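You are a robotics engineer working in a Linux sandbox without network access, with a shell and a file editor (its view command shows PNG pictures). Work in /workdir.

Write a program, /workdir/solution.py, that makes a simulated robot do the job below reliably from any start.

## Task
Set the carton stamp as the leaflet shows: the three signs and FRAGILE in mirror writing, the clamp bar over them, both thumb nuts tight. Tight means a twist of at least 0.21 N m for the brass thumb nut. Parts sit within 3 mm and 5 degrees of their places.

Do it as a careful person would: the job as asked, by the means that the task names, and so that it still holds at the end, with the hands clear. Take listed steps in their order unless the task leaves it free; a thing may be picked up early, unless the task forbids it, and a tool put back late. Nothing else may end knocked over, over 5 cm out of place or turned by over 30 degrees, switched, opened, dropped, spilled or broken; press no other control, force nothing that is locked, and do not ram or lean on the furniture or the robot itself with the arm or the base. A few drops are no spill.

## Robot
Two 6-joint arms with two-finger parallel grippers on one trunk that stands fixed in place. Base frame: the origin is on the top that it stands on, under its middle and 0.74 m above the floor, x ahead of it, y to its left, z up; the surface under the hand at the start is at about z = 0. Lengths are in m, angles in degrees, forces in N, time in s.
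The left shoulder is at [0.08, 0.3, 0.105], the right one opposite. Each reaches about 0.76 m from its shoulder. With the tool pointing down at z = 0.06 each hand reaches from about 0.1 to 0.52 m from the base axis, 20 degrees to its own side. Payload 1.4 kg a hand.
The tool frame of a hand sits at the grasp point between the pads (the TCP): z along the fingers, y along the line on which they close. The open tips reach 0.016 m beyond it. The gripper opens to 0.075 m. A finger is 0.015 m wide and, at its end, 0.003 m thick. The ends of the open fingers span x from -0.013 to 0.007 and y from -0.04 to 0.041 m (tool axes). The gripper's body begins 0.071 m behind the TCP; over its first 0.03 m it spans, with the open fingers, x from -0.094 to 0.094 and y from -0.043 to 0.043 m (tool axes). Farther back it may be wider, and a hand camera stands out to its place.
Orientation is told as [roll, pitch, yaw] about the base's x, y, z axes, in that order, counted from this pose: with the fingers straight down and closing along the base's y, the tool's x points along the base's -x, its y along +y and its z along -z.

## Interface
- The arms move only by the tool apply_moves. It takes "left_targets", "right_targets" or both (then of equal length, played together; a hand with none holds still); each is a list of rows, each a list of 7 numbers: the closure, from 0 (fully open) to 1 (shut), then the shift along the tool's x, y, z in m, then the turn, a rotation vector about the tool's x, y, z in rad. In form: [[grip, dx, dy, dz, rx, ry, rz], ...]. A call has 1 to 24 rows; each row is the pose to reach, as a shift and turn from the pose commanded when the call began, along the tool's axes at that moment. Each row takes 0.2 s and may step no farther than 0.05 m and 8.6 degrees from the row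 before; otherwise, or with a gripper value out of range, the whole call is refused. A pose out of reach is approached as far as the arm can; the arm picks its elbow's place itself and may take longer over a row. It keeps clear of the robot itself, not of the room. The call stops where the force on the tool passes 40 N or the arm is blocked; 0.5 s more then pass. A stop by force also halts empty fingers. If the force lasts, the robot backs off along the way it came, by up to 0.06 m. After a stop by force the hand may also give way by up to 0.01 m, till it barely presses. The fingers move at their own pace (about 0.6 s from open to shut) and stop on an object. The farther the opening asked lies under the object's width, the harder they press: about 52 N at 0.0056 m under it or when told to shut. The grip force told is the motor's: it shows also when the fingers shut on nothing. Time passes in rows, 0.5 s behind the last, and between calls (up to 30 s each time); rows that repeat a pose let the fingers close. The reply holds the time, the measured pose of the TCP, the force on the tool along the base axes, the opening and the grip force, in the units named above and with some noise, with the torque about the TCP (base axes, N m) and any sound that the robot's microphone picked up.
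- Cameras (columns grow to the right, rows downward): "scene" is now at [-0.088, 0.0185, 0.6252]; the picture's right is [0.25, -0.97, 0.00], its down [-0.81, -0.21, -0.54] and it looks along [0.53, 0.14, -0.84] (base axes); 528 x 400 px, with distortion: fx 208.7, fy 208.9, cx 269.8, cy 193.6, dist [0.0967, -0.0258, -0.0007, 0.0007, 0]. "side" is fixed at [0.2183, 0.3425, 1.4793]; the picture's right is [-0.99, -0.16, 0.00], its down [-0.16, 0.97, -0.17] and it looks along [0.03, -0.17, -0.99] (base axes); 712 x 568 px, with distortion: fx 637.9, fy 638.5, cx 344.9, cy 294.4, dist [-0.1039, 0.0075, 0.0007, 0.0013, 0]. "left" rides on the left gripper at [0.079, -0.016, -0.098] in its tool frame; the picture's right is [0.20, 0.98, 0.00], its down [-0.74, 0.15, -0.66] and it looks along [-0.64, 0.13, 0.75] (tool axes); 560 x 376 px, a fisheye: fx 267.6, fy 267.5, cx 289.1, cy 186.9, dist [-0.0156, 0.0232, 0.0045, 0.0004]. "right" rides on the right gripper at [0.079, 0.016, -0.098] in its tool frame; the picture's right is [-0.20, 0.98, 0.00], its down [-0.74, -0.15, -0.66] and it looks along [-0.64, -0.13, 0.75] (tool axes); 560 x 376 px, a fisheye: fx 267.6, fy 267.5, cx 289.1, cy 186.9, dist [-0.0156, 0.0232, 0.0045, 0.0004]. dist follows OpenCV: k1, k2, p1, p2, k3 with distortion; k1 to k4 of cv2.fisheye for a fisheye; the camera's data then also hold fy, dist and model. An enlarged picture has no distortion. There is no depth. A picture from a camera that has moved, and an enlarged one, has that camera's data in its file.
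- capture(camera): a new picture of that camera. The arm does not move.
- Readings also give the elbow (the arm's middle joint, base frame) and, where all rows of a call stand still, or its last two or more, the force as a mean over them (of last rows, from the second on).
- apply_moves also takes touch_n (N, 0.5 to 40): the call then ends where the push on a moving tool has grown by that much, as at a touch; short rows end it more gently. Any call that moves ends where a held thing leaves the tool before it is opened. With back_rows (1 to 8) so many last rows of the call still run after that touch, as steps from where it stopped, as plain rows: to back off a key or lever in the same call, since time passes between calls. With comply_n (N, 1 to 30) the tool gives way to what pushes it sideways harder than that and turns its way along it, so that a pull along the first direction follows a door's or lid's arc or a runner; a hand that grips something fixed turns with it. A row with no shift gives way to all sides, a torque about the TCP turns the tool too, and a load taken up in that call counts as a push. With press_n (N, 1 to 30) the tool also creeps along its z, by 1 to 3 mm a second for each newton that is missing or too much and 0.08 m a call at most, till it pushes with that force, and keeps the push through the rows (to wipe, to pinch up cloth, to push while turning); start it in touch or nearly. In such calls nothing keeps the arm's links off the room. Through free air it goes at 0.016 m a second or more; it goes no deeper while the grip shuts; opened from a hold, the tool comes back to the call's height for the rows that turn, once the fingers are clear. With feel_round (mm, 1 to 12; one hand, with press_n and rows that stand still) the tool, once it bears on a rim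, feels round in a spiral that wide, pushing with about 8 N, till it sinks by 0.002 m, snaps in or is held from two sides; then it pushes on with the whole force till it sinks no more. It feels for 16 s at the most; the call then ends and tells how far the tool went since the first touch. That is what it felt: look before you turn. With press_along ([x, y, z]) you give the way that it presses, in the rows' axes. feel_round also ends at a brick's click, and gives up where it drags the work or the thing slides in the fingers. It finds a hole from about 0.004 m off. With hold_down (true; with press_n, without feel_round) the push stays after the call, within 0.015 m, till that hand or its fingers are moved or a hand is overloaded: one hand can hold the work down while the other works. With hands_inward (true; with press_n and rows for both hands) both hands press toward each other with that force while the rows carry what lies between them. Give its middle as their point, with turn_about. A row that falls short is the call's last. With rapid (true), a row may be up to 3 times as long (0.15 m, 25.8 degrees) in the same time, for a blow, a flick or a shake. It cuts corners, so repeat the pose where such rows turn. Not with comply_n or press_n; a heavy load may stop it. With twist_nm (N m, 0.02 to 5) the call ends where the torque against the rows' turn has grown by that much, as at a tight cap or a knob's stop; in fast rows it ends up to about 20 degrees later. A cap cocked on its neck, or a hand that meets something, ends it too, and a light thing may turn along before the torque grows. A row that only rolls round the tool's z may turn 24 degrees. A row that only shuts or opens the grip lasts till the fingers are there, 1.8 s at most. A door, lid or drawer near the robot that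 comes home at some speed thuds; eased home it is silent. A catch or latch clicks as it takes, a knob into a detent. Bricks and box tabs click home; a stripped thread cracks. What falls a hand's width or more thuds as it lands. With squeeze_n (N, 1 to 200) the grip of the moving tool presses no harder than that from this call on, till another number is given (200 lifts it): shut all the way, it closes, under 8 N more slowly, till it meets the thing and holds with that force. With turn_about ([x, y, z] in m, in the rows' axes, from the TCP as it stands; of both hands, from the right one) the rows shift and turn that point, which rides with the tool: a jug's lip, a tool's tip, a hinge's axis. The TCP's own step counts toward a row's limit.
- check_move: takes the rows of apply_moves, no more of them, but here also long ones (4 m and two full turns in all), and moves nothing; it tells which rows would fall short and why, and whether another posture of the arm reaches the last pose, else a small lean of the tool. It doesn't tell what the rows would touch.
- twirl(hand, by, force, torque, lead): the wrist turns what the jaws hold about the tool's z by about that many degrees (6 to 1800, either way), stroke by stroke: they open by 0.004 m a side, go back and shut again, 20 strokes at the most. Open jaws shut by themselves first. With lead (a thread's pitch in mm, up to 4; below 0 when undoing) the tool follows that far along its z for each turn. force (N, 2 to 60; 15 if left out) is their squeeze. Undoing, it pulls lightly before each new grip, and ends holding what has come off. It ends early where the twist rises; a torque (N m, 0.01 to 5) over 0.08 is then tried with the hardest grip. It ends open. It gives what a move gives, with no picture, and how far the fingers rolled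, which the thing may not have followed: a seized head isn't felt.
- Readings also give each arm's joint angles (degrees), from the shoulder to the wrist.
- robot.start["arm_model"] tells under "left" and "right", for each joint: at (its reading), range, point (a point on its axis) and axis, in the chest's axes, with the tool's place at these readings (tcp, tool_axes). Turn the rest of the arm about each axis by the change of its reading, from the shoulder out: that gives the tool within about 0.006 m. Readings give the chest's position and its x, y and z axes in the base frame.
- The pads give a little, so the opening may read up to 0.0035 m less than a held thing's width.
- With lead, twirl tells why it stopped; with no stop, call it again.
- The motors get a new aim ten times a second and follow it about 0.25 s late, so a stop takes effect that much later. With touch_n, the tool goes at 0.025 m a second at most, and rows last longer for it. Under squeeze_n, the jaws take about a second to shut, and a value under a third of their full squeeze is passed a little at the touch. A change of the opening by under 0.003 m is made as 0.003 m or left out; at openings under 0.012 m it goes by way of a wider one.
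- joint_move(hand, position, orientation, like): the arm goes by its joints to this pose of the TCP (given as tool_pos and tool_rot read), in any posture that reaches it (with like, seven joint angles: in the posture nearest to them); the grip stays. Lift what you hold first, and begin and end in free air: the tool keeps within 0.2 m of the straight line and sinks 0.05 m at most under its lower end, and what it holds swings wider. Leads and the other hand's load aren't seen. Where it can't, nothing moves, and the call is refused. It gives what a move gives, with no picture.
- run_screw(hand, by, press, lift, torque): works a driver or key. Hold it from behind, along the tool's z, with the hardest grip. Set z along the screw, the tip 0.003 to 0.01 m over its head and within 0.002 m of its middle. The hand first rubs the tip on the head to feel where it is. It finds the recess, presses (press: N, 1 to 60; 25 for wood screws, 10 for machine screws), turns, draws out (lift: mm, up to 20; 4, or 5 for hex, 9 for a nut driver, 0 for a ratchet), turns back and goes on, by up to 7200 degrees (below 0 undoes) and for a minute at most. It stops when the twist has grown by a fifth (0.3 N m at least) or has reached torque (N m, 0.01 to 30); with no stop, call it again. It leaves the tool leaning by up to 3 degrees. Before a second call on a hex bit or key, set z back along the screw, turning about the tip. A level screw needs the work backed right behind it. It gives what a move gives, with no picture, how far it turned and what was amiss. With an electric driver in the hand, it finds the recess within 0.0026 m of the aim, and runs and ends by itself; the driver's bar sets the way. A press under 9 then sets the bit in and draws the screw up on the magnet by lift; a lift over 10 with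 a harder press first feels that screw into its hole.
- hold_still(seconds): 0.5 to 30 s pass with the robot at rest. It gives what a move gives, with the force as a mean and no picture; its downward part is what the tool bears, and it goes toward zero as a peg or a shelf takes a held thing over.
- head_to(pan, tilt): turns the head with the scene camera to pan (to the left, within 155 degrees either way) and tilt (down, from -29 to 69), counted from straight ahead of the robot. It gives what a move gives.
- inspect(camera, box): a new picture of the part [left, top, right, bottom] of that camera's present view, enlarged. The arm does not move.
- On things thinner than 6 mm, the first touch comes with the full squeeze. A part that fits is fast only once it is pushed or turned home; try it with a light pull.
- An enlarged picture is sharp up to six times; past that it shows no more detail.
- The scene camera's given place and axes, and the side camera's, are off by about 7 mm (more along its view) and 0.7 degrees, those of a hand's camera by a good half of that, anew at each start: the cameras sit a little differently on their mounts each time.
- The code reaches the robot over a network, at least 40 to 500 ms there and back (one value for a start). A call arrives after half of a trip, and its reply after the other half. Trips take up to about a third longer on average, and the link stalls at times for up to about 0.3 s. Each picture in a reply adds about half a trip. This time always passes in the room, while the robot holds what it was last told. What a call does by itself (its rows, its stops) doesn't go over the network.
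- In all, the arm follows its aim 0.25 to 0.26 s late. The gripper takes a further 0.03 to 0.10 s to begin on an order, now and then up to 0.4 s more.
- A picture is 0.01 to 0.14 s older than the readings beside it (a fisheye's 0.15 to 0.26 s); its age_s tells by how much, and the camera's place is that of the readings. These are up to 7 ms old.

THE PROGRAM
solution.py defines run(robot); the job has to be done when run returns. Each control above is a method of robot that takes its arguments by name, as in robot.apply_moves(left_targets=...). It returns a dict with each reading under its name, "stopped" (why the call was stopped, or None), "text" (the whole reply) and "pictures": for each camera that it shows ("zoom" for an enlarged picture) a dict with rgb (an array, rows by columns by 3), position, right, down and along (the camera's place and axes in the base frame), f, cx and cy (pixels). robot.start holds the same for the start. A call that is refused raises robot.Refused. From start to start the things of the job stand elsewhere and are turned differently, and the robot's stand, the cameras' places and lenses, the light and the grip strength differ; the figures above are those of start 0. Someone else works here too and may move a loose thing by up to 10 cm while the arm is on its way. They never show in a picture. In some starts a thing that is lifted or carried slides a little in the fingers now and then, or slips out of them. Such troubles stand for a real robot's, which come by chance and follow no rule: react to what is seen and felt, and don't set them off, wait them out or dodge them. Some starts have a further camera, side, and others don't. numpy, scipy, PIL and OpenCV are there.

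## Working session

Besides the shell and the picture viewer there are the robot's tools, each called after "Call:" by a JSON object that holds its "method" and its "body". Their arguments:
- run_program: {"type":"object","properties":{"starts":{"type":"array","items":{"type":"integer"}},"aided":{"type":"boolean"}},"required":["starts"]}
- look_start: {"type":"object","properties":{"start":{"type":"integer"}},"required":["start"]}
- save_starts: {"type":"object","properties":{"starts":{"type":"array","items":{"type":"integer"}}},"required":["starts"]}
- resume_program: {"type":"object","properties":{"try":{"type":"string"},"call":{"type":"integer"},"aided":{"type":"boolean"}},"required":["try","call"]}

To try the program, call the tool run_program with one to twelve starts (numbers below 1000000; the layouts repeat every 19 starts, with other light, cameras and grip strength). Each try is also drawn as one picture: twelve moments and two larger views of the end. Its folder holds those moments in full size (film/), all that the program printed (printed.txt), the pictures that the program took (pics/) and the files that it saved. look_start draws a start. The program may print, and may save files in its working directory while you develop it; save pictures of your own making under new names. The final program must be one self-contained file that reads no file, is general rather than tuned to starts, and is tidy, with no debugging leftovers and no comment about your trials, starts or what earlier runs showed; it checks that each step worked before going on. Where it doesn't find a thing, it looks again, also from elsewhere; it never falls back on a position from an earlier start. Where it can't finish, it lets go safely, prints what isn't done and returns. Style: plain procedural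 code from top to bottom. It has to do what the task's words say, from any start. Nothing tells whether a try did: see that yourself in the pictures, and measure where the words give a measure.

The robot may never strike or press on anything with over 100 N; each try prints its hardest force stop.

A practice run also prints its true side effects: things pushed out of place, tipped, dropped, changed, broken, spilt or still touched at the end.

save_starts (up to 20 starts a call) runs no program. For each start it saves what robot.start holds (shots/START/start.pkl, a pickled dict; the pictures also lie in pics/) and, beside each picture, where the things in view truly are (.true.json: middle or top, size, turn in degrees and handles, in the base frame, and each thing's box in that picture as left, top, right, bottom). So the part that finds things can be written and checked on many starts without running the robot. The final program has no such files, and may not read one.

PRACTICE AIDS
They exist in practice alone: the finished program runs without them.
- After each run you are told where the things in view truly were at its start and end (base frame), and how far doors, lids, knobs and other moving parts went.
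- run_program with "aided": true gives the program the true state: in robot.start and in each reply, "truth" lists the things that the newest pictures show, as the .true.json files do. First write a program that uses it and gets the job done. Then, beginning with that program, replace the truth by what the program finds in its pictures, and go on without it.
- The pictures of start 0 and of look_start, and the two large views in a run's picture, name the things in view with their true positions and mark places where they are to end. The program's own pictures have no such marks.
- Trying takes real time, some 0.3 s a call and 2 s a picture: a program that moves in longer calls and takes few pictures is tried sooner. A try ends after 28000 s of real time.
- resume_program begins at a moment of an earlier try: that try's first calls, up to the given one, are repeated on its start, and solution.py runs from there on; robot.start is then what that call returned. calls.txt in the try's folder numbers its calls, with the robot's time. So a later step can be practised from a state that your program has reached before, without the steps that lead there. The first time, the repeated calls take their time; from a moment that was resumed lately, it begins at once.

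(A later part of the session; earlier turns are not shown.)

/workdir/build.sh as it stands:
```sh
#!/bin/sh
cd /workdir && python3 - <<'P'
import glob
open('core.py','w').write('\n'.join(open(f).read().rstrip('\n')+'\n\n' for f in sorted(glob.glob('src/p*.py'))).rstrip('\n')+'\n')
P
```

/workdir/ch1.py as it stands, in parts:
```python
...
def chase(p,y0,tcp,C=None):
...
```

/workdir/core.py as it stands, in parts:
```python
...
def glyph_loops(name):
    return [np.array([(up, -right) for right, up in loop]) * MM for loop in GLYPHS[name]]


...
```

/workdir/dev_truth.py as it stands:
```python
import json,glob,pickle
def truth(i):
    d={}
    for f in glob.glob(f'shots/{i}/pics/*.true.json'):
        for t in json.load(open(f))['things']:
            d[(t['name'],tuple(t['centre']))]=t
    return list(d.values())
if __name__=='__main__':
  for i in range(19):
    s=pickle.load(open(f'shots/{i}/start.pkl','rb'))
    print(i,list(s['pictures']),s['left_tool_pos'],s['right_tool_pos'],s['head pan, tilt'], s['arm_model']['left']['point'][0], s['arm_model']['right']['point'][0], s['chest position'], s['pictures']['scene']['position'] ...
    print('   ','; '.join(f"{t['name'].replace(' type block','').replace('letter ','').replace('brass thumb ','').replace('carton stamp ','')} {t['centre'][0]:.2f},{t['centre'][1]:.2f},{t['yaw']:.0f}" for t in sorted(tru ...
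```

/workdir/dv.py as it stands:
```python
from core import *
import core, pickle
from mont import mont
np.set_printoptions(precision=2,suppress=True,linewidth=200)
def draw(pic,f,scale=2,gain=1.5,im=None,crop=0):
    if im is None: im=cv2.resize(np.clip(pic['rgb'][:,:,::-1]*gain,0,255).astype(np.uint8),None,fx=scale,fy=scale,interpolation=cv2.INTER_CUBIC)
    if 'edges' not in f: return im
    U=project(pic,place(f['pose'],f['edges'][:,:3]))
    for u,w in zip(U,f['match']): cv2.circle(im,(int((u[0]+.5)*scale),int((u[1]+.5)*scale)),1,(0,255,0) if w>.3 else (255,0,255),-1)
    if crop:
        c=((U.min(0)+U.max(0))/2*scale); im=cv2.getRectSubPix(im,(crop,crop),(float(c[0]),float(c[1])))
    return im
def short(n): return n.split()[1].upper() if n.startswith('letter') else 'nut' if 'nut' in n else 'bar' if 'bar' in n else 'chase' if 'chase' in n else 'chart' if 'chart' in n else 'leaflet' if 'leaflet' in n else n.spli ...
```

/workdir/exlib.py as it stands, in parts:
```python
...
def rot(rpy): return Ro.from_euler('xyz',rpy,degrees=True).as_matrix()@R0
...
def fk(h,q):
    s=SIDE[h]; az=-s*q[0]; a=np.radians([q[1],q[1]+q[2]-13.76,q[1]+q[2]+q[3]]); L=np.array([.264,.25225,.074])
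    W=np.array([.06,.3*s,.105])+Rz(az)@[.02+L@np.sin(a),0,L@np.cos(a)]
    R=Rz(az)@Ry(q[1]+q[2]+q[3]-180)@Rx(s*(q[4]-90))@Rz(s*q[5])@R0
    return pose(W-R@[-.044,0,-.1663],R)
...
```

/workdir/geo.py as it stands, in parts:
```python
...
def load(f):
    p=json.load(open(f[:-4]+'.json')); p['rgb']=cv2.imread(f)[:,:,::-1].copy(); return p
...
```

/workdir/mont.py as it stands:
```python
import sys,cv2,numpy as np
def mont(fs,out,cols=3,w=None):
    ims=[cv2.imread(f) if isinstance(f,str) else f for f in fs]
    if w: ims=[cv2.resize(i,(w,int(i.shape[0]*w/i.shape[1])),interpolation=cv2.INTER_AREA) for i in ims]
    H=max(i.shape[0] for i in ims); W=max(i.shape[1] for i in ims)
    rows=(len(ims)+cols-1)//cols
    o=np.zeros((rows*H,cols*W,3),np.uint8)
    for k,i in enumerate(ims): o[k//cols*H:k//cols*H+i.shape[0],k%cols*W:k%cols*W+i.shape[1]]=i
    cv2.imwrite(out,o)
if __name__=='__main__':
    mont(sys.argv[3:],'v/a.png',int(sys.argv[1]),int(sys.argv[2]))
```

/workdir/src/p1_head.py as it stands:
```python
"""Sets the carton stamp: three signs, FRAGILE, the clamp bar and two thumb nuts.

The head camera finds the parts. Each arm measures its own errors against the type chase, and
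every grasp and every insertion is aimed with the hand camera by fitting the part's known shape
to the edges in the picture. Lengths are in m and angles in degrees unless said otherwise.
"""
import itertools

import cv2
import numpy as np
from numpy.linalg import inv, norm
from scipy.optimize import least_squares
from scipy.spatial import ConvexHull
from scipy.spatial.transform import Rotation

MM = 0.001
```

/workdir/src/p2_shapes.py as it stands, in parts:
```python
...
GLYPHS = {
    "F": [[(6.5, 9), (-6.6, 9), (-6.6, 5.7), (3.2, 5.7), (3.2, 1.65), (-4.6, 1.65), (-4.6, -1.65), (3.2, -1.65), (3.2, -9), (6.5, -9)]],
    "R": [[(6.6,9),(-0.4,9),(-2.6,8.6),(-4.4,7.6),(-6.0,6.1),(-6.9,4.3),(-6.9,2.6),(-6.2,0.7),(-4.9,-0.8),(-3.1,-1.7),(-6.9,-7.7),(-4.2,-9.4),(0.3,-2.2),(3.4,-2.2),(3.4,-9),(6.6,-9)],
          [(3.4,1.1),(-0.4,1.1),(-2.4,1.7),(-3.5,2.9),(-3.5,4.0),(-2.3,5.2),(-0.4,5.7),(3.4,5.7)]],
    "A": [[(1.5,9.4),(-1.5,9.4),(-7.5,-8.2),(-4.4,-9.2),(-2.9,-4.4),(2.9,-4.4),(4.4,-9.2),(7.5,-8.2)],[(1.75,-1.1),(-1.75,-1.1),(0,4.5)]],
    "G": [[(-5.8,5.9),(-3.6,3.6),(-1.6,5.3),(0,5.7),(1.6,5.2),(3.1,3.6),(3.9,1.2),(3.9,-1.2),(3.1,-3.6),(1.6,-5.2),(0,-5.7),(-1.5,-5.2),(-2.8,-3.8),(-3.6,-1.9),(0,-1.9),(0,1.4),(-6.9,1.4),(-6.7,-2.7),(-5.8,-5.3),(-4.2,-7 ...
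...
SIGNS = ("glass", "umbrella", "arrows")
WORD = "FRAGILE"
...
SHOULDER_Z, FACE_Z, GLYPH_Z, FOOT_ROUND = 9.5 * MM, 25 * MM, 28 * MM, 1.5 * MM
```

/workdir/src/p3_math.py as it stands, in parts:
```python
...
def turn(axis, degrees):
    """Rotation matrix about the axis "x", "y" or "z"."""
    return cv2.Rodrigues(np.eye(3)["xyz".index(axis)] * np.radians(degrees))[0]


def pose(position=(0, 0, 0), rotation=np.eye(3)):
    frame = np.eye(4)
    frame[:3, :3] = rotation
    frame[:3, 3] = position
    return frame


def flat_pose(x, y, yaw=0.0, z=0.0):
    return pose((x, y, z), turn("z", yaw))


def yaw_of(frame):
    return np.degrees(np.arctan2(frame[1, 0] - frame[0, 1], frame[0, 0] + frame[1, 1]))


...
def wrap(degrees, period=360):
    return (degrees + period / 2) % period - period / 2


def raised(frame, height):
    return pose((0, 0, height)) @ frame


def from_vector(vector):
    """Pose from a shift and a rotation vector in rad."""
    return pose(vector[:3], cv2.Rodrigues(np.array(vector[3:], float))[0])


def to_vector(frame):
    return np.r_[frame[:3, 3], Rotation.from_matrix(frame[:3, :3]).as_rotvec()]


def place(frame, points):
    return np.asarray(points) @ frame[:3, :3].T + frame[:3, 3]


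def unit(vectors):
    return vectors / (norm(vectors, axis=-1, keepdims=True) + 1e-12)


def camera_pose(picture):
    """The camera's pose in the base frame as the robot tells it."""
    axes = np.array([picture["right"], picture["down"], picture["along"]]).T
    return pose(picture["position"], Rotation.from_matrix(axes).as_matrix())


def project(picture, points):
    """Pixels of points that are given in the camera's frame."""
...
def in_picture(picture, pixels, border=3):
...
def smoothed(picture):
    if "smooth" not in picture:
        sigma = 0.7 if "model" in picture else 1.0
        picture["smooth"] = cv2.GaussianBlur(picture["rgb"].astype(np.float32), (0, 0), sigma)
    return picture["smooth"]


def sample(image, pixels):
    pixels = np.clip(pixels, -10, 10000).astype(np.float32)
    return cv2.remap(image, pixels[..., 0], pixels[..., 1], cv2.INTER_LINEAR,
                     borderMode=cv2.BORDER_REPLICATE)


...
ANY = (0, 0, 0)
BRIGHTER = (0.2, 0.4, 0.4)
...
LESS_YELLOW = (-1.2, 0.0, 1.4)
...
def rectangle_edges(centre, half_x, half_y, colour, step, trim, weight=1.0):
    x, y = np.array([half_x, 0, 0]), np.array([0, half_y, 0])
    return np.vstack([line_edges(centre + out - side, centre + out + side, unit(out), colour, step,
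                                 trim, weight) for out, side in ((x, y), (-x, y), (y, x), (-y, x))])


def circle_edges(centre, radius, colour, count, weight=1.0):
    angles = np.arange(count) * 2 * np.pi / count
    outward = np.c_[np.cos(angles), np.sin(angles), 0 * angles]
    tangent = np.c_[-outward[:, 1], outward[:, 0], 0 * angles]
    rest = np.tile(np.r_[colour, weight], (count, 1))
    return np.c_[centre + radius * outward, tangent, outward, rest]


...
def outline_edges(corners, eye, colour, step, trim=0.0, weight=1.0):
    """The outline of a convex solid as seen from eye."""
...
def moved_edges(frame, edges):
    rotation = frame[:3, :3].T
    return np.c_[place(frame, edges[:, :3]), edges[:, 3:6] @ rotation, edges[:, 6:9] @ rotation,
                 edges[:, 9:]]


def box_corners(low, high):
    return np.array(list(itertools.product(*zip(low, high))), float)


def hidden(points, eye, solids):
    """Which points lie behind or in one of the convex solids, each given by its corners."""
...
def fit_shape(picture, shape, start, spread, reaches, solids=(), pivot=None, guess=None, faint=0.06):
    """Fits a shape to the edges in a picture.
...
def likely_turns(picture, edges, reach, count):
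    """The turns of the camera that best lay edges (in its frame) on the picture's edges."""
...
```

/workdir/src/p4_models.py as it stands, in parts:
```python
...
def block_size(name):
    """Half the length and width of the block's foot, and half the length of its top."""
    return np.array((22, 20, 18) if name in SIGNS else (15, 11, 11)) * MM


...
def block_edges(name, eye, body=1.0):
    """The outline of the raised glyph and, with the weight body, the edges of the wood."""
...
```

```bash
cd /workdir
cat >> src/p2_shapes.py <<'P'
# The chase's frame: x from the letters toward the signs, y to the left, z up from its sole.
CHASE_HALF, PLATE_Z, FLOOR_Z, STUD_Z = np.array([59, 150]) * MM, 14 * MM, 4.5 * MM, 31 * MM
POCKETS = {name: flat_pose(26.05 * MM, (1 - i) * 58 * MM, 0, FLOOR_Z) for i, name in enumerate(SIGNS)}
POCKETS.update({name: flat_pose(-33.07 * MM, (i - 3) * 25.4 * MM, 0, FLOOR_Z)
                for i, name in enumerate(WORD)})
STUDS = np.array([(-7, 128.5, 0), (-7, -128.5, 0)]) * MM
THREAD_PITCH = 1.25

# The bar's frame: y along it, z up from its sole. The nut's frame: z up from its sole.
BAR_HALF, BAR_Z, KNOB_RADIUS, KNOB_Z = np.array([14, 143]) * MM, 6 * MM, 8 * MM, 17 * MM
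NUT_RADIUS, NUT_Z = 14 * MM, 11 * MM
NUTS = ("first nut", "second nut")
P
git mv 2>/dev/null; mv src/p2_shapes.py src/p3_shapes.py; mv src/p3_math.py src/p2_math.py
cat >> src/p4_models.py <<'P'

def prism(radius, low, high, count, centre=(0, 0, 0)):
    angles = (np.arange(count) + 0.5) * 2 * np.pi / count
    return centre + np.array([(radius * np.cos(a), radius * np.sin(a), z)
                              for a in angles for z in (low, high)])


def part_box(name):
    """The lowest and the highest corner of the box round a part."""
    if name in GLYPHS:
        half, height = block_size(name)[:2], GLYPH_Z
    else:
        half, height = {"bar": (BAR_HALF, BAR_Z), "chase": (CHASE_HALF, PLATE_Z)}.get(
            name, (np.full(2, NUT_RADIUS), NUT_Z))
    return np.r_[-half, 0], np.r_[half, height]


def part_solids(name):
    """Convex solids that together cover a part."""
    if name in NUTS:
        return [prism(NUT_RADIUS, 0, NUT_Z, 12)]
    knob = [prism(KNOB_RADIUS, BAR_Z, KNOB_Z, 12)] if name == "bar" else []
    return [box_corners(*part_box(name))] + knob


def nut_edges(eye):
    outline = outline_edges(prism(NUT_RADIUS, 0, NUT_Z, 12), eye, LESS_YELLOW, MM, 0.3 * MM)
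    return np.vstack([outline, circle_edges((0, 0, NUT_Z), 4.3 * MM, ANY, 24)])


def bar_edges(eye):
    knob = prism(KNOB_RADIUS, BAR_Z, KNOB_Z - 0.5 * MM, 24)
    top = rectangle_edges(np.array([0, 0, BAR_Z]), *BAR_HALF, MORE_YELLOW, 2 * MM, MM)
    holes = [circle_edges((0, y, BAR_Z), 4.75 * MM, ANY, 20) for y in STUDS[:, 1]]
    return np.vstack([top[~hidden(top[:, :3], eye, [knob])], *holes,
                      outline_edges(knob, eye, BRIGHTER, MM)])


def chase_edges(eye, filled=(), covers=()):
    """The rims of the empty pockets, the plate's edges and the glyphs that are set."""
    top = np.array([0, 0, PLATE_Z])
    found = [rectangle_edges(top, *CHASE_HALF, ANY, 4 * MM, 8 * MM, 0.6)]
    solids = [prism(5 * MM, PLATE_Z, STUD_Z, 6, stud) for stud in STUDS] + list(covers)
    for name, pocket in POCKETS.items():
        half_x, half_y, top_x = block_size(name)
        if name in filled:
            glyph = moved_edges(pocket, block_edges(name, place(inv(pocket), eye), 0))[::2]
            glyph[:, 12] = 0.4
            found.append(glyph)
            solids.append(place(pocket, box_corners((-top_x - MM, -half_y - MM, 0),
                                                    (top_x + MM, half_y + MM, FACE_Z - 0.1 * MM))))
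        else:
            found.append(rectangle_edges(np.r_[pocket[:2, 3], PLATE_Z], half_x + 0.25 * MM,
                                         half_y + 0.25 * MM, BRIGHTER, 3 * MM, 1.5 * MM))
    edges = np.vstack(found)
    return edges[~hidden(edges[:, :3], eye, solids)]


def part_edges(name, eye):
    if name in GLYPHS:
        return block_edges(name, eye)
    return bar_edges(eye) if name == "bar" else nut_edges(eye)


def finger_corners(opening, sections, swell=0.0):
    """Both fingers in the tool frame, from sections (z, least x, greatest x, thickness) in mm."""
    corners = np.array([(x, y, z + swell) for z, low, high, thickness in sections
                        for x in (low - swell, high + swell) for y in (0.3 - swell, thickness + swell)])
    return [(corners * MM + (0, opening / 2, 0)) * (1, sign, 1) for sign in (1, -1)]


def fingertip_edges(opening, eye):
    edges = np.vstack([outline_edges(corners, eye, BRIGHTER, 0.7 * MM, 0.3 * MM)
                       for corners in finger_corners(opening, FINGER[:2])])
    return edges[edges[:, 2] > -7 * MM]


def hand_solids(opening):
    """What the hand hides from its own camera, in the tool frame."""
    body = box_corners((-0.1, -0.09, -0.1), (0.022, 0.09, -0.056))
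    return (finger_corners(opening, FINGER[:2], 0.7) + finger_corners(opening, FINGER[1:], 1.5) + [body])
P
cat >> src/p3_shapes.py <<'P'

# Sections of a finger in the tool frame, in mm: z, least x, greatest x, thickness.
FINGER = ((15.7, -4.4, 6.5, 2.9), (-10, -30, 6.5, 7.4), (-58, -85, 9, 27))
TIPS = np.array([1, 0, 16]) * MM
P
sed -i 's/^LESS_YELLOW = .*/&\nMORE_YELLOW = (1.6, 0.0, -2.0)/' src/p2_math.py
cat > src/p5_arm.py <<'P'
# ---------------------------------------------------------------- the arms
# A "read" pose is one as the motors tell it and as the rows command it. All other poses are true
# ones, in a frame in which the table top is z = 0. Each arm's measured errors link the two.

DOWN = np.diag([-1.0, 1.0, -1.0])
WRIST = np.array([-0.044, 0, -0.1663])
LINKS = np.array([0.264, 0.25225, 0.074])
ELBOW_BEND = 13.76
JOINT_LOW = np.array([-148, -88, 2, -88, 2, -118])
JOINT_HIGH = np.array([173, 118, 175, 88, 178, 118])
# By friction a joint stays put within SLACK of its aim, and it ends a slow move LAG behind it.
SLACK = np.array([0.5, 1.3, 1.3, 0.9, 0.7, 0.85])
LAG = np.array([0.25, 0.65, 0.5, 0.47, 0.32, 0.35])
SINKING = np.array([1, 1, 1, -1, 1, 1])
FULL_OPENING = 0.075
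# The expected size of an arm's errors: its stand (6), joint zeros (6), sag (3), camera mount (6).
ERROR_SIZES = np.r_[[10 * MM] * 3, np.radians([1, 1, 1.5]), [1, 1.5, 2, 2.5, 2.5, 2.5], [0.7, 0.7, 1],
                    [0.3 * MM, 0.3 * MM, 0.5 * MM], np.radians([0.3] * 3)]


def shoulder(arm):
    return np.array([0.06, 0.3 * arm["side"], 0.105])


def link_angles(joints):
    return np.radians(np.cumsum(joints[1:4]) - (0, ELBOW_BEND, 0))


def tool_pose(arm, joints):
    side, angles = arm["side"], link_angles(joints)
    swing = turn("z", -side * joints[0])
    wrist = shoulder(arm) + swing @ (0.02 + LINKS @ np.sin(angles), 0, LINKS @ np.cos(angles))
    rotation = (swing @ turn("y", sum(joints[1:4]) - 180) @ turn("x", side * (joints[4] - 90))
                @ turn("z", side * joints[5]) @ DOWN)
    return pose(wrist - rotation @ WRIST, rotation)


def joint_angles(arm, tool):
    """The joint angles for a pose; one that is too far away gives an elbow beyond its limit."""
    side = arm["side"]
    x, y, z = place(tool, WRIST) - shoulder(arm)
    swing = math.degrees(math.atan2(y, x))
    hand = turn("z", -swing) @ tool[:3, :3] @ DOWN
    pitch = math.atan2(hand[0, 2], hand[2, 2])
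    out, up = math.hypot(x, y) - 0.02 + LINKS[2] * math.sin(pitch), z + LINKS[2] * math.cos(pitch)
    cosine = (out * out + up * up - LINKS[0] ** 2 - LINKS[1] ** 2) / (2 * LINKS[0] * LINKS[1])
    bend = math.acos(max(cosine, -1)) if cosine < 1 else -1.0
    upper = math.atan2(out, up) - math.atan2(LINKS[1] * math.sin(bend), LINKS[0] + LINKS[1] * cosine)
    upper, elbow = math.degrees(upper), math.degrees(bend) + ELBOW_BEND
    return np.array([-side * swing, upper, elbow, math.degrees(pitch) + 180 - upper - elbow,
                     90 - side * math.degrees(math.asin(hand[1, 2])),
                     side * math.degrees(math.atan2(hand[1, 0], hand[1, 1]))])


def joint_errors(errors, joints):
    upper, fore, hand = np.sin(link_angles(joints))
    return errors[6:12] + np.r_[0, errors[12:15] * (upper + 0.6 * fore, fore, hand), 0, 0]


def true_tool(arm, joints, errors=None):
    errors = arm["errors"] if errors is None else errors
    return from_vector(errors[:6]) @ tool_pose(arm, joints + joint_errors(errors, joints))


def joints_for(arm, tool):
    """The joint readings at which the tool truly has this pose."""
    joints = joint_angles(arm, arm["from_world"] @ tool)
    return joints - joint_errors(arm["errors"], joints - arm["errors"][6:12])


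def joint_room(arm, tool):
    """How far the joints are from their limits, and the elbow from straight, in degrees."""
    joints = joints_for(arm, tool)
    return min((joints - JOINT_LOW).min(), (JOINT_HIGH - joints).min(), joints[2] - 30)


def take_reading(arm, reply):
    angles = reply[arm["name"] + "_tool_rot"]
    rotation = Rotation.from_euler("xyz", angles, degrees=True).as_matrix() @ DOWN
    arm["read"] = pose(reply[arm["name"] + "_tool_pos"], rotation)
    arm["width"] = reply[arm["name"] + "_grip_width"]
    arm["reply"] = reply


def where(arm):
    """The true pose of the tool."""
    return true_tool(arm, joint_angles(arm, arm["read"]))


def aimed(arm):
    """The true pose that the tool is told to have."""
    return true_tool(arm, joint_angles(arm, arm["aim"]))


def rows_for(arm, path):
    back = inv(arm["aim"])
    closure = float(np.clip(1 - arm["opening"] / FULL_OPENING, 0, 1))
    return {arm["name"] + "_targets": [[closure, *to_vector(back @ tool_pose(arm, joints)).tolist()]
                                       for joints in path]}


def play(arm, path, **options):
    """Runs through a list of joint angles, one row each. Tells whether it got to the end."""
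    for first in range(0, len(path), 24):
        rows = path[first:first + 24]
        reply = arm["robot"].apply_moves(**rows_for(arm, rows), **options)
        take_reading(arm, reply)
        arm["aim"] = tool_pose(arm, rows[-1])
        if reply["stopped"] or "short" in reply["text"]:
            arm["aim"], arm["adrift"] = arm["read"], True
            return False
    return True


def set_aim(arm):
    """Makes the robot's commanded pose a known one again after a stop. Only in free air."""
    angles = Rotation.from_matrix(arm["aim"][:3, :3] @ DOWN).as_euler("xyz", degrees=True)
    posture = np.insert(joint_angles(arm, arm["aim"]), 2, 0)
    try:
        take_reading(arm, arm["robot"].joint_move(
            hand=arm["name"], position=arm["aim"][:3, 3].tolist(), orientation=angles.tolist(),
            like=posture.tolist()))
        arm["adrift"] = False
    except arm["robot"].Refused:
        arm["aim"] = arm["read"]


def paced(arm, waypoints, stride=0.035, least=1):
    """Rows through joint waypoints that begin and end gently; stride is the longest step."""
    tools = [tool_pose(arm, joints) for joints in waypoints]
    steps = [to_vector(inv(before) @ after) for before, after in zip(tools, tools[1:])]
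    way = np.r_[0, np.cumsum([max(norm(step[:3]) / stride, np.degrees(norm(step[3:])) / 7.5, 1e-6)
                              for step in steps])]
    count = max(math.ceil(way[-1]) + 2, least)
    speeds = np.minimum(np.minimum(np.arange(1, count + 1), np.arange(count, 0, -1)) / 3, 1)
    while speeds.sum() < way[-1]:
        speeds = np.insert(speeds, len(speeds) // 2, 1)
    marks = np.cumsum(speeds) / speeds.sum() * way[-1]
    return list(np.array([np.interp(marks, way, column) for column in np.transpose(waypoints)]).T)


def straight(arm, start, end, count=5):
    """Joint waypoints along the straight line between two true poses."""
    step = to_vector(inv(start) @ end)
    return [joints_for(arm, start @ from_vector(step * share)) for share in np.linspace(0, 1, count)]


def set_grip(arm, opening, **options):
    arm["opening"] = opening
    return play(arm, [joint_angles(arm, arm["aim"])] * 2, **options)
P
sed -i 's/^import itertools/import itertools\nimport math/' src/p1_head.py; ./build.sh; python3 - <<'P'
from dv import *
import exlib,time
a=dict(side=-1,name='right',errors=np.random.randn(21)*ERROR_SIZES); a['from_world']=inv(from_vector(a['errors'][:6]))
q=np.array([20,30,70,60,95,40.]); print(abs(tool_pose(a,q)-exlib.fk('right',q)).max(), joint_angles(a,tool_pose(a,q)), joints_for(a,true_tool(a,q))-q)
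t=time.time(); T=tool_pose(a,q)
for i in range(1000): joint_room(a,T)
print(time.time()-t)
s=pickle.load(open('shots/0/start.pkl','rb')); np.set_printoptions(precision=7); print({k:v for k,v in s['pictures']['left'].items() if k!='rgb'})
P
```

```text
2.220446049250313e-16 [20. 30. 70. 60. 95. 40.] [-0.   -0.   -0.    0.02  0.    0.  ]
0.03532981872558594
{'position': array([0.3196, 0.2797, 0.2167]), 'right': array([-0.2034,  0.9791, -0.0056]), 'down': array([0.7486, 0.1592, 0.6436]), 'along': array([ 0.6311,  0.1267, -0.7653]), 'f': 267.6, 'cx': 289.1, 'cy': 186.9, 'fy': 267.5, 'dist': array([-0.0156,  0.0232,  0.0045,  0.0004]), 'model': 'fisheye', 'age_s': 0.18}
```

```bash
cd /workdir && cat > m9.py <<'P'
from dv import *
from dev_truth import truth
# montage of ortho-ish crops of nuts / blocks from hand + side start pictures, and colour ratios
R={'nut':[],'wood':[],'red':[],'table':[]}
for i in range(19):
    s=pickle.load(open(f'shots/{i}/start.pkl','rb'))
    for cam,p in s['pictures'].items():
        if cam=='scene': continue
        C=inv(camera_pose(p)); im=smoothed(p)+3
        for t in truth(i):
            n=short(t['name']); c=place(C,t['centre'])
            if c[2]<.05 or (cam!='side' and norm(c)>.3): continue
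            u=project(p,c)
            if not in_picture(p,u,25) or (cam!='side' and u[1]>200): continue
            w=int(p['f']*.045/norm(c)); x=im[max(int(u[1])-w,0):int(u[1])+w,max(int(u[0])-w,0):int(u[0])+w].reshape(-1,3)
            gr,bg=x[:,1]/x[:,0],x[:,2]/x[:,1]
            if n=='nut': k=np.argsort(np.where(gr>.6,bg,9))[:len(x)//25]; R['nut'].append((np.median(gr[k]),np.median(bg[k]))); R['table'].append((np.median(gr),np.median(bg)))
            elif n in SIGNS:
                k=np.argsort(np.where(gr>.6,bg,9))[:len(x)//12]; R['wood'].append((np.median(gr[k]),np.median(bg[k])))
                k=np.argsort(gr)[:len(x)//60]; R['red'].append((np.median(gr[k]),np.median(bg[k])))
for k,v in R.items(): print(k,len(v),np.percentile(v,[0,10,50,90,100],axis=0).T)
P
python3 m9.py
```

```text
nut 54 [[0.7  0.74 0.8  0.9  0.96]
 [0.32 0.41 0.48 0.56 0.92]]
wood 75 [[0.74 0.78 0.81 0.86 0.95]
 [0.65 0.66 0.73 0.77 0.92]]
red 75 [[0.27 0.32 0.38 0.58 0.9 ]
 [0.57 0.71 0.83 0.91 1.09]]
table 54 [[0.86 0.88 0.95 0.99 1.02]
 [0.77 0.79 0.87 0.9  1.06]]
```

```bash
cd /workdir && cat > src/p6_find.py <<'P'
# ---------------------------------------------------------------- finding the parts in a picture
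# Each picture carries "eye", the camera's true pose, "covers", the solids that hide things from
# it (in its frame), and "doubt", how far off the eye may be in m and in degrees.

PATCH = 56


def top_view(picture, centre, half, height, step):
    """The picture laid onto a level plane (x down the rows, y along them), and where it is valid."""
    xs, ys = (c + np.arange(-round(h / step), round(h / step) + 1) * step for c, h in zip(centre, half))
    points = np.dstack([*np.meshgrid(xs, ys, indexing="ij"), np.full((len(xs), len(ys)), height)])
    seen = place(inv(picture["eye"]), points)
    pixels = project(picture, seen)
    free = np.ones(picture["rgb"].shape[:2], np.uint8)
    for corners in picture["covers"]:
        cv2.fillConvexPoly(free, cv2.convexHull(np.int32(project(picture, corners))), 0)
    valid = in_picture(picture, pixels) & (seen[..., 2] > 0.02) & (sample(free, pixels) > 0)
    return sample(smoothed(picture), pixels) + 3, valid, points[..., :2]


def redness(colours):
    return np.clip((0.74 - colours[..., 1] / colours[..., 0]) / 0.3, 0, 1)


def yellowness(colours):
    return np.clip((0.7 - colours[..., 2] / colours[..., 1]) / 0.16, 0, 1) * (1 - redness(colours))


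def blobs(strength, valid, points, least_area, widest):
    """The middles of the patches of a top view in mm steps that could be a part."""
    mask = np.uint8((strength > 0.5) & valid)
    joined = cv2.morphologyEx(mask, cv2.MORPH_CLOSE, np.ones((5, 5), np.uint8))
    count, labels, stats, _ = cv2.connectedComponentsWithStats(joined)
    return [points[(labels == k) & (mask > 0)].mean(0) for k in range(1, count)
            if stats[k, 4] >= least_area and stats[k, 2:4].max() <= widest]


@functools.cache
def glyph_templates():
    """Every glyph at every turn, drawn about its middle: (name, yaw, middle) and the drawings."""
    labels, drawings = [], []
    for name, yaw in itertools.product(GLYPHS, range(0, 360, 6)):
        loops = [loop @ turn("z", yaw)[:2, :2].T for loop in glyph_loops(name)]
        moments = [cv2.moments(np.float32(loop / MM)) for loop in loops]
        middle = sum(np.array([m["m10"], m["m01"]]) for m in moments) / sum(m["m00"] for m in moments) * MM
        drawing = np.zeros((4 * PATCH + 4,) * 2, np.float32)
        cv2.fillPoly(drawing, [np.int32(((loop - middle)[:, ::-1] / MM * 4 + 2 * PATCH + 1.5) * 16)
                               for loop in loops], 1.0, shift=4)
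        labels.append((name, yaw, middle))
        drawings.append(cv2.resize(drawing, (PATCH + 1,) * 2, interpolation=cv2.INTER_AREA))
    return labels, np.array(drawings)


def read_glyph(picture, centre):
    """The block whose glyph best matches the red patch at centre: its name, pose and the match."""
    colours, valid, _ = top_view(picture, centre, [PATCH / 2 * MM] * 2, (FACE_Z + GLYPH_Z) / 2, MM)
    labels, drawings = glyph_templates()
    eye = picture["eye"][:3, 3]
    smear = np.int32(np.round((centre - eye[:2]) / (eye[2] - FACE_Z) * 1.3))
    drawings = np.maximum(drawings, np.maximum(np.roll(drawings, smear, (1, 2)), np.roll(drawings, -smear, (1, 2))))
    drawings = unit(gaussian_filter(drawings, (0, 0.7, 0.7)).reshape(len(labels), -1))
    near = np.hypot(*(np.indices(valid.shape) - PATCH / 2)) < 24
    patch = redness(colours) * valid * near
    shifts = list(itertools.product(range(-2, 3), repeat=2))
    matches = drawings @ unit(np.array([np.roll(patch, shift, (0, 1)).ravel() for shift in shifts])).T
    best, shift = np.unravel_index(matches.argmax(), matches.shape)
    name, yaw, middle = labels[best]
    return name, flat_pose(*(centre - middle - np.array(shifts[shift]) * MM), yaw), matches.max()


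def fit_lying(picture, shape, guess, slack, turn_slack):
    """Fits a shape that lies flat near guess. The result's pose is in the table's frame."""
    shift, tilt = picture["doubt"]
    start = inv(picture["eye"]) @ guess
    reach = float(np.clip(slack * picture["f"] / norm(start[:3, 3]), 3, 25))
    spread = [slack + shift] * 2 + [shift, tilt, tilt, turn_slack]
    result = fit_shape(picture, shape, start, spread, [reach, reach / 2 + 1, reach / 4 + 1.5, 2],
                       picture["covers"])
    result["pose"] = picture["eye"] @ result["pose"]
    return result


def fit_part(picture, name, guess, slack=2 * MM, turn_slack=6):
    return fit_lying(picture, functools.partial(part_edges, name), guess, slack, turn_slack)


def flattened(frame):
    return flat_pose(*frame[:2, 3], yaw_of(frame))


def find_blocks(picture, centre, half):
    """The upright blocks within half of centre, as (name, pose, match)."""
    colours, valid, points = top_view(picture, centre, half, (FACE_Z + GLYPH_Z) / 2, MM)
    found = [read_glyph(picture, middle) for middle in blobs(redness(colours), valid, points, 45, 48)]
    return [block for block in found if block[2] > 0.86]


def find_nuts(picture, centre, half):
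    """The nuts that lie flat within half of centre, as (pose, share of the edges met)."""
    colours, valid, points = top_view(picture, centre, half, 0.7 * NUT_Z, MM)
    found = []
    for middle in blobs(yellowness(colours), valid, points, 250, 52):
        fits = [fit_part(picture, NUTS[0], flat_pose(*middle, yaw), 3 * MM, 10) for yaw in (0, 15)]
        best = max(fits, key=lambda result: result["met"])
        if best["share"] > 0.5 and best["met"] > 45:
            found.append((best["pose"], best["share"]))
    return found


def likely_places(pictures, edges, centre, half, height, yaws, count):
    """The flat poses at which a shape's edges best follow the edges in the pictures."""
    step = 2 * MM
    field, cover = 0, 0
    for picture in pictures:
        colours, valid, points = top_view(picture, centre, half, height, step / 2)
        colours = cv2.GaussianBlur(np.log(colours + 10), (0, 0), 1.0)
        slope = cv2.Sobel(colours, cv2.CV_32F, 0, 1) + 1j * cv2.Sobel(colours, cv2.CV_32F, 1, 0)
        doubled = (slope * slope).mean(-1)
        valid = cv2.erode(np.uint8(valid), np.ones((7, 7), np.uint8))
        field, cover = field + doubled / (abs(doubled) + 0.04) * valid, cover + valid
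    field = gaussian_filter(field / np.maximum(cover, 1), 1.5)[::2, ::2]
    points = points[::2, ::2]
    size = round(norm(edges[:, :2], axis=1).max() / step) + 1
    votes = []
    for yaw in yaws:
        turned = moved_edges(flat_pose(0, 0, yaw), edges)
        kernel = np.zeros((2 * size + 1,) * 2, complex)
        np.add.at(kernel, tuple(np.int32(np.round(turned[:, :2] / step) + size).T),
                  (turned[:, 6] + 1j * turned[:, 7]) ** 2 * turned[:, 12])
        votes.append(sum(cv2.filter2D(np.float32(part(field)), -1, np.float32(part(kernel)),
                                      borderType=cv2.BORDER_CONSTANT) for part in (np.real, np.imag)))
    best_yaw, votes = np.argmax(votes, 0), np.max(votes, 0)
    places = []
    for _ in range(count):
        row, column = np.unravel_index(votes.argmax(), votes.shape)
        cv2.circle(votes, (int(column), int(row)), 6, -1e9, -1)
        places.append(flat_pose(*points[row, column], yaws[best_yaw[row, column]]))
    return places
P
sed -i 's/^import itertools/import functools\nimport itertools/; s/^from scipy.optimize/from scipy.ndimage import gaussian_filter\nfrom scipy.optimize/' src/p1_head.py
cat > src/p7_see.py <<'P'
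# ---------------------------------------------------------------- the hand cameras


def mount(arm, errors=None):
    """The hand camera's true pose in the tool frame."""
    errors = arm["errors"] if errors is None else errors
    return pose(TIPS) @ from_vector(errors[15:]) @ pose(-TIPS) @ arm["camera"]


def shoot(arm, focus=None, span=0.07):
    """A picture of the hand camera; with focus, an enlarged one, span wide at that point of the tool frame."""
    name, lens, swivel = arm["name"], arm["lens"], np.eye(4)
    if focus is None:
        picture = arm["robot"].capture(camera=name)["pictures"][name]
    else:
        point = place(inv(arm["camera"]), focus)
        half = np.clip(span / 2 / norm(point) * lens["f"], 45, 150)
        centre = np.clip(project(lens, point), half, np.array(lens["rgb"].shape[1::-1]) - half)
        box = np.int32(np.r_[centre - half, centre + half]).tolist()
        picture = arm["robot"].inspect(camera=name, box=box)["pictures"]["zoom"]
        swivel[:3, :3] = (inv(arm["read"] @ arm["told_camera"]) @ camera_pose(picture))[:3, :3]
    joints = joint_angles(arm, camera_pose(picture) @ inv(arm["told_camera"] @ swivel))
    in_tool = mount(arm) @ swivel
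    covers = [place(inv(in_tool), corners) for corners in hand_solids(arm["width"])]
    return dict(picture, joints=joints, swivel=swivel, in_tool=in_tool, covers=covers,
                eye=true_tool(arm, joints) @ in_tool, doubt=(2 * MM, 0.5))


def measure_camera(arm):
    """Measures from the open fingertips where the camera sits on the hand."""
    picture = shoot(arm, TIPS - (0, 0, 0.01), 0.115)
    shape = functools.partial(fingertip_edges, arm["width"])
    start = inv(picture["in_tool"])
    turns = likely_turns(picture, moved_edges(start, shape(picture["in_tool"][:3, 3])), 45, 3)
    best = max((fit_shape(picture, shape, start, [5 * MM] * 3 + [0.3] * 3, [14, 8, 5, 3, 2],
                          pivot=start @ pose(TIPS), guess=each @ start) for each in turns),
               key=lambda result: result["met"])
    if best["share"] < 0.65:
        return False
    arm["camera"] = inv(picture["swivel"] @ best["pose"])
    return True


def fit_errors(arm, chase):
    """Finds the arm's errors that best explain its sights of the chase."""
    def misses(scaled):
        errors = scaled * ERROR_SIZES
        found = [scaled]
        for joints, seen in arm["sights"]:
            miss = to_vector(inv(chase) @ true_tool(arm, joints, errors) @ mount(arm, errors) @ seen)
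            found.append(miss / np.repeat([0.5 * MM, np.radians(0.15)], 3) * 0.2 / norm(seen[:3, 3]))
        return np.concatenate(found)

    fit = least_squares(misses, arm["errors"] / ERROR_SIZES, loss="soft_l1", f_scale=2.0, xtol=1e-4)
    arm["errors"] = fit.x * ERROR_SIZES
    arm["from_world"] = inv(from_vector(arm["errors"][:6]))
    return abs(fit.fun[len(ERROR_SIZES):]).reshape(-1, 6).max(1)


def sight_chase(picture, chase):
    """Fits the empty chase in a picture whose eye is only roughly known. The pose is in its frame."""
    start = inv(picture["eye"]) @ chase
    edges = moved_edges(start, chase_edges(inv(start)[:3, 3]))
    turns = likely_turns(picture, edges[~hidden(edges[:, :3], np.zeros(3), picture["covers"])], 50, 6)
    fits = [fit_shape(picture, chase_edges, each @ start, [0.015] * 3 + [4] * 3, [12, 8, 5, 3, 2, 2],
                      picture["covers"]) for each in turns]
    return max(fits, key=lambda result: result["met"])
P
cat > src/p8_plan.py <<'P'
# ---------------------------------------------------------------- moving about

CARRY_Z = 0.05
# The cards at the back lean away from the robot by this many m for each m of height.
CARD_SLOPE = 0.7
STAND_ROOM, POLE_ROOM = 0.2, 0.19


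@functools.cache
def hand_points(opening):
    """Points all over the fingers, then on the gripper's body and the camera, in the tool frame."""
    heights = np.r_[np.arange(FINGER[0][0], -20, -4), -35, -58]
    sections = np.array([np.interp(-heights, [-s[0] for s in FINGER], column) for column in zip(*FINGER)]).T
    fingers = [(x, sign * (opening / 2 / MM + y), z) for z, low, high, thickness in sections
               for x in np.linspace(low, high, 5) for y in (0.3, thickness) for sign in (1, -1)]
    body = box_corners((-94, -50, -101), (10, 50, -71))
    camera = box_corners((65, -38, -125), (105, 38, -85))
    return np.vstack([fingers, body, camera]) * MM


def reach_back(tool, opening=FULL_OPENING):
    """How far ahead a leaning card must stand to be clear of the hand."""
    return (place(tool, hand_points(opening)) @ (1, 0, -CARD_SLOPE)).max()


def drawn_in(world, arm, tool):
    """The nearest pose that is well clear of the arm's stand, the head's pole and the cards."""
    outward = (tool[:3, 3] - shoulder(arm)) * (1, 1, 0)
    radius, outward = norm(outward), unit(outward)
    tool = pose(outward * max(STAND_ROOM - radius, 0)) @ tool
    tool = pose((max(POLE_ROOM - norm(tool[:2, 3]), 0), 0, 0)) @ tool
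    for _ in np.arange(STAND_ROOM, radius, 0.005):
        joints = joints_for(arm, tool)
        if reach_back(tool) < world["back"] and joints[2] > 28 and joints[3] < JOINT_HIGH[3] - 2:
            break
        tool = pose(-0.005 * outward) @ tool
    return tool


def way_to(world, arm, end):
    """Joint waypoints from the present aim to a true pose, swinging round the arm's stand."""
    start = aimed(arm)
    step = to_vector(inv(start) @ end)
    if norm(step[:3]) < 0.06 and np.degrees(norm(step[3:])) < 20:
        return straight(arm, start, end)
    ends = [drawn_in(world, arm, tool) for tool in (start, end)]
    joints = [joint_angles(arm, tool) for tool in ends]
    offsets = [tool[:3, 3] - shoulder(arm) for tool in ends]
    polar = np.array([(np.degrees(np.arctan2(y, x)), np.hypot(x, y), z) for x, y, z in offsets])
    middle = []
    for share in np.linspace(0, 1, 17):
        angle, radius, height = polar[0] + share * (polar[1] - polar[0])
        rotation = tool_pose(arm, joints[0] + share * (joints[1] - joints[0]))[:3, :3]
        tool = pose(shoulder(arm) + turn("z", angle) @ (radius, 0, height), rotation)
        middle.append(joints_for(arm, drawn_in(world, arm, tool)))
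    waypoints = straight(arm, start, ends[0]) + middle + straight(arm, ends[1], end)
    return list(np.clip(waypoints, JOINT_LOW + 1, JOINT_HIGH - 1))


def sinking(arm, start, end, stride):
    """Rows straight down, led by the lag so that the arm comes to rest at end."""
    waypoints = np.array(straight(arm, start, end))
    waypoints[:, [0, 4, 5]] = waypoints[-1, [0, 4, 5]]
    return paced(arm, waypoints + SINKING * LAG, stride)


def approach_path(world, arm, target, drop=0.0):
    """Rows that bring the tool to rest at target, sinking the last drop straight down.

    Every joint comes from the same side each time, so that its friction leaves the same lag.
    """
    top = raised(target, drop)
    goal, ready = joints_for(arm, target), joints_for(arm, top)
    ready[[0, 4, 5]] = goal[[0, 4, 5]]
    wound = np.clip(ready - SINKING * np.maximum(2.2 * SLACK - abs(goal - ready), 0), JOINT_LOW, JOINT_HIGH)
    path = paced(arm, way_to(world, arm, true_tool(arm, wound))) + [wound]
    path += paced(arm, [wound, ready + SINKING * LAG], 0.012)
    if drop:
        path += sinking(arm, top, target, 0.012)
    return path + path[-1:]


def approach(world, arm, target, drop=0.0, **options):
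    if arm["adrift"]:
        set_aim(arm)
    return play(arm, approach_path(world, arm, target, drop), **options)


def travel(world, arm, target):
    if arm["adrift"]:
        set_aim(arm)
    return play(arm, paced(arm, way_to(world, arm, target)))


def rise(arm, height):
    """Lifts the hand straight up by height."""
    start = aimed(arm)
    return play(arm, paced(arm, straight(arm, start, raised(start, height)), 0.02))


def hand_pose(position, yaw, pitch=0.0, roll=0.0):
    return pose(position, turn("z", yaw) @ turn("y", pitch) @ turn("x", roll) @ DOWN)


def park(world, arm):
    """Swings the arm out to its own side, clear of the other one."""
    if not arm["parked"]:
        swing = 80 * arm["side"]
        travel(world, arm, hand_pose(shoulder(arm) + turn("z", swing) @ (0.22, 0, 0.02), swing))
        arm["parked"] = True


def take_turn(world, arm):
    for other in world["arms"]:
        if other is not arm:
            park(world, other)
    arm["parked"] = False


def viewing_pose(arm, point, yaw, pitch, roll, distance):
    """The tool pose at which the camera sees point just past the fingertips."""
    tool = hand_pose((0, 0, 0), yaw, pitch, roll)
    sight = arm["camera"][:3, 3] + distance * unit(np.array([-0.4, 0, 1]))
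    return pose(point - place(tool, sight)) @ tool


def can_hover(world, arm, tool):
    """Whether the hand can wait at this pose, high above everything, with room to spare."""
    return (tool[2, 3] > 0.1 and tool[1, 3] * arm["side"] > -0.14 and joint_room(arm, tool) > 9
            and np.allclose(drawn_in(world, arm, tool), tool))


def calibration_poses(world, arm, count):
    """Views of the chase from postures that differ as much as can be."""
    options = itertools.product((-0.06, 0, 0.06), range(-180, 180, 30), (-32, -16, 0), (-15, 0, 15), (0.24, 0.3))
    tools = [viewing_pose(arm, place(world["chase"], (0, y, 0)), *view) for y, *view in options]
    tools = [tool for tool in tools if can_hover(world, arm, tool)]
    joints = np.array([joints_for(arm, tool) for tool in tools]) * (1.5, 1, 1, 1, 1.5, 0.5)
    chosen = [int(norm(joints - joints.mean(0), axis=1).argmin())]
    while len(chosen) < count:
        chosen.append(int(norm(joints[:, None] - joints[chosen], axis=2).min(1).argmax()))
    return [tools[k] for k in sorted(chosen, key=lambda k: joints[k, 5])]


def calibrate(world, arm):
    """Measures the camera's mount and the arm's errors. Tells whether that worked."""
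    take_turn(world, arm)
    arm["sights"], mounted = [], False
    for tool in calibration_poses(world, arm, 7):
        approach(world, arm, tool)
        mounted = mounted or measure_camera(arm)
        picture = shoot(arm)
        sight = sight_chase(picture, world["chase"])
        print("sight", arm["name"], mounted, round(sight["share"], 2), round(sight["met"]))  # DEV
        if sight["share"] > 0.5 and sight["met"] > 120:
            arm["sights"].append((picture["joints"], sight["pose"]))
            misses = fit_errors(arm, world["chase"])
    print("calibrated", misses.round(1), (arm["errors"] / ERROR_SIZES).round(1))  # DEV
    return mounted and len(arm["sights"]) >= 4 and np.median(misses) < 3
P
cat > src/p9_run.py <<'P'
def new_arm(robot, name, side):
    lens = robot.start["pictures"][name]
    arm = dict(robot=robot, name=name, side=side, lens=lens, opening=FULL_OPENING, adrift=True,
               parked=False, errors=np.zeros(len(ERROR_SIZES)), from_world=np.eye(4))
    take_reading(arm, robot.start)
    arm["aim"] = arm["read"]
    arm["camera"] = arm["told_camera"] = inv(arm["read"]) @ camera_pose(lens)
    return arm
P
./build.sh; cat > t1.py <<'P'
from dv import *
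from dev_truth import truth
from exlib import rot
import time
L=pickle.load(open('runs/005_start15/log.pkl','rb')); TR=truth(15)
def prep(p,tool,w):
    p=dict(p); p['eye']=camera_pose(p); p['covers']=[place(inv(p['eye'])@tool,c) for c in hand_solids(w)]; p['doubt']=(.006,3); return p
n=0;t0=time.time()
for l in L[:50:2]:
    h=l['h']; tool=pose(l['r'][h+'_tool_pos'],rot(l['r'][h+'_tool_rot'])); p=prep(l['p'],tool,.075); o=[]
    colours, valid, points = top_view(p, tool[:2,3], (.15,.15), .0265, MM)
    for m in blobs(redness(colours), valid, points, 45, 48):
        name,F,s=read_glyph(p,m); t=min(TR,key=lambda t:norm(F[:2,3]-t['centre'][:2])); d=norm(F[:2,3]-t['centre'][:2])
        o.append(f"{name}{'' if short(t['name'])==name and d<.03 else '!'+short(t['name'])+str(round(d*1e3))} {s:.2f} {wrap(yaw_of(F)-t['yaw']-90):.0f}"); n+=1
    print(o,[round(s,2) for _,s in find_nuts(p,tool[:2,3],(.15,.15))])
print((time.time()-t0)/n)
P
python3 t1.py
```

```text
['I 0.98 -179', 'F 0.96 1', 'L 0.93 -4', 'K 0.91 0'] []
['P 0.98 0', 'I 0.98 -179', 'F 0.96 1'] []
['R 0.98 3', 'E 0.97 -3', 'A 0.97 -1'] []
['R 0.98 3', 'E 0.94 -3'] []
['R 0.99 3', 'A 0.97 -1', 'I 0.93 -179'] []
['E 0.97 3', 'A 0.98 -1'] []
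['G 0.96 6', 'L 0.97 2', 'K 0.95 0'] []
['G 0.99 6'] []
['A 0.98 -1', 'P 0.95 0', 'I 0.98 -179', 'F 0.93 1', 'L 0.95 2', 'K 0.91 0'] []
['P 0.95 0', 'I 0.97 -179', 'F 0.97 1', 'L 0.98 -4', 'K 0.98 0'] []
['G 0.97 12', 'I 0.99 -179', 'F 0.97 1', 'L 0.98 2', 'K 0.93 0'] []
['P 0.97 6', 'F 0.96 1', 'L 0.98 2'] []
['E 0.98 -3', 'P 0.96 0'] []
['arrows 0.96 -6'] [np.float64(0.78), np.float64(0.91)]
['arrows 0.96 -6'] [np.float64(0.8), np.float64(0.86)]
['umbrella 0.98 -6', 'arrows 0.95 -6'] [np.float64(0.62)]
['L!arrows9 0.57 -108', 'glass 0.98 -2'] [np.float64(0.88)]
[] []
['umbrella 0.93 0', 'L!arrows5 0.88 -6'] [np.float64(0.85)]
['umbrella 0.97 0'] [np.float64(0.81)]
['arrows 0.91 -6', 'L!glass18 0.65 124'] [np.float64(0.87)]
['G 0.98 12', 'F 0.97 1', 'L 0.98 -4', 'K 0.97 0'] []
['P 0.97 0', 'K 0.97 0'] []
['P 0.95 0', 'F!G20 0.90 162', 'I 0.81 -179', 'F 0.88 1', 'L 0.92 8', 'F!K28 0.86 0'] []
['P 0.94 0', 'A!I6 0.68 157'] []
0.05859798104015749
```

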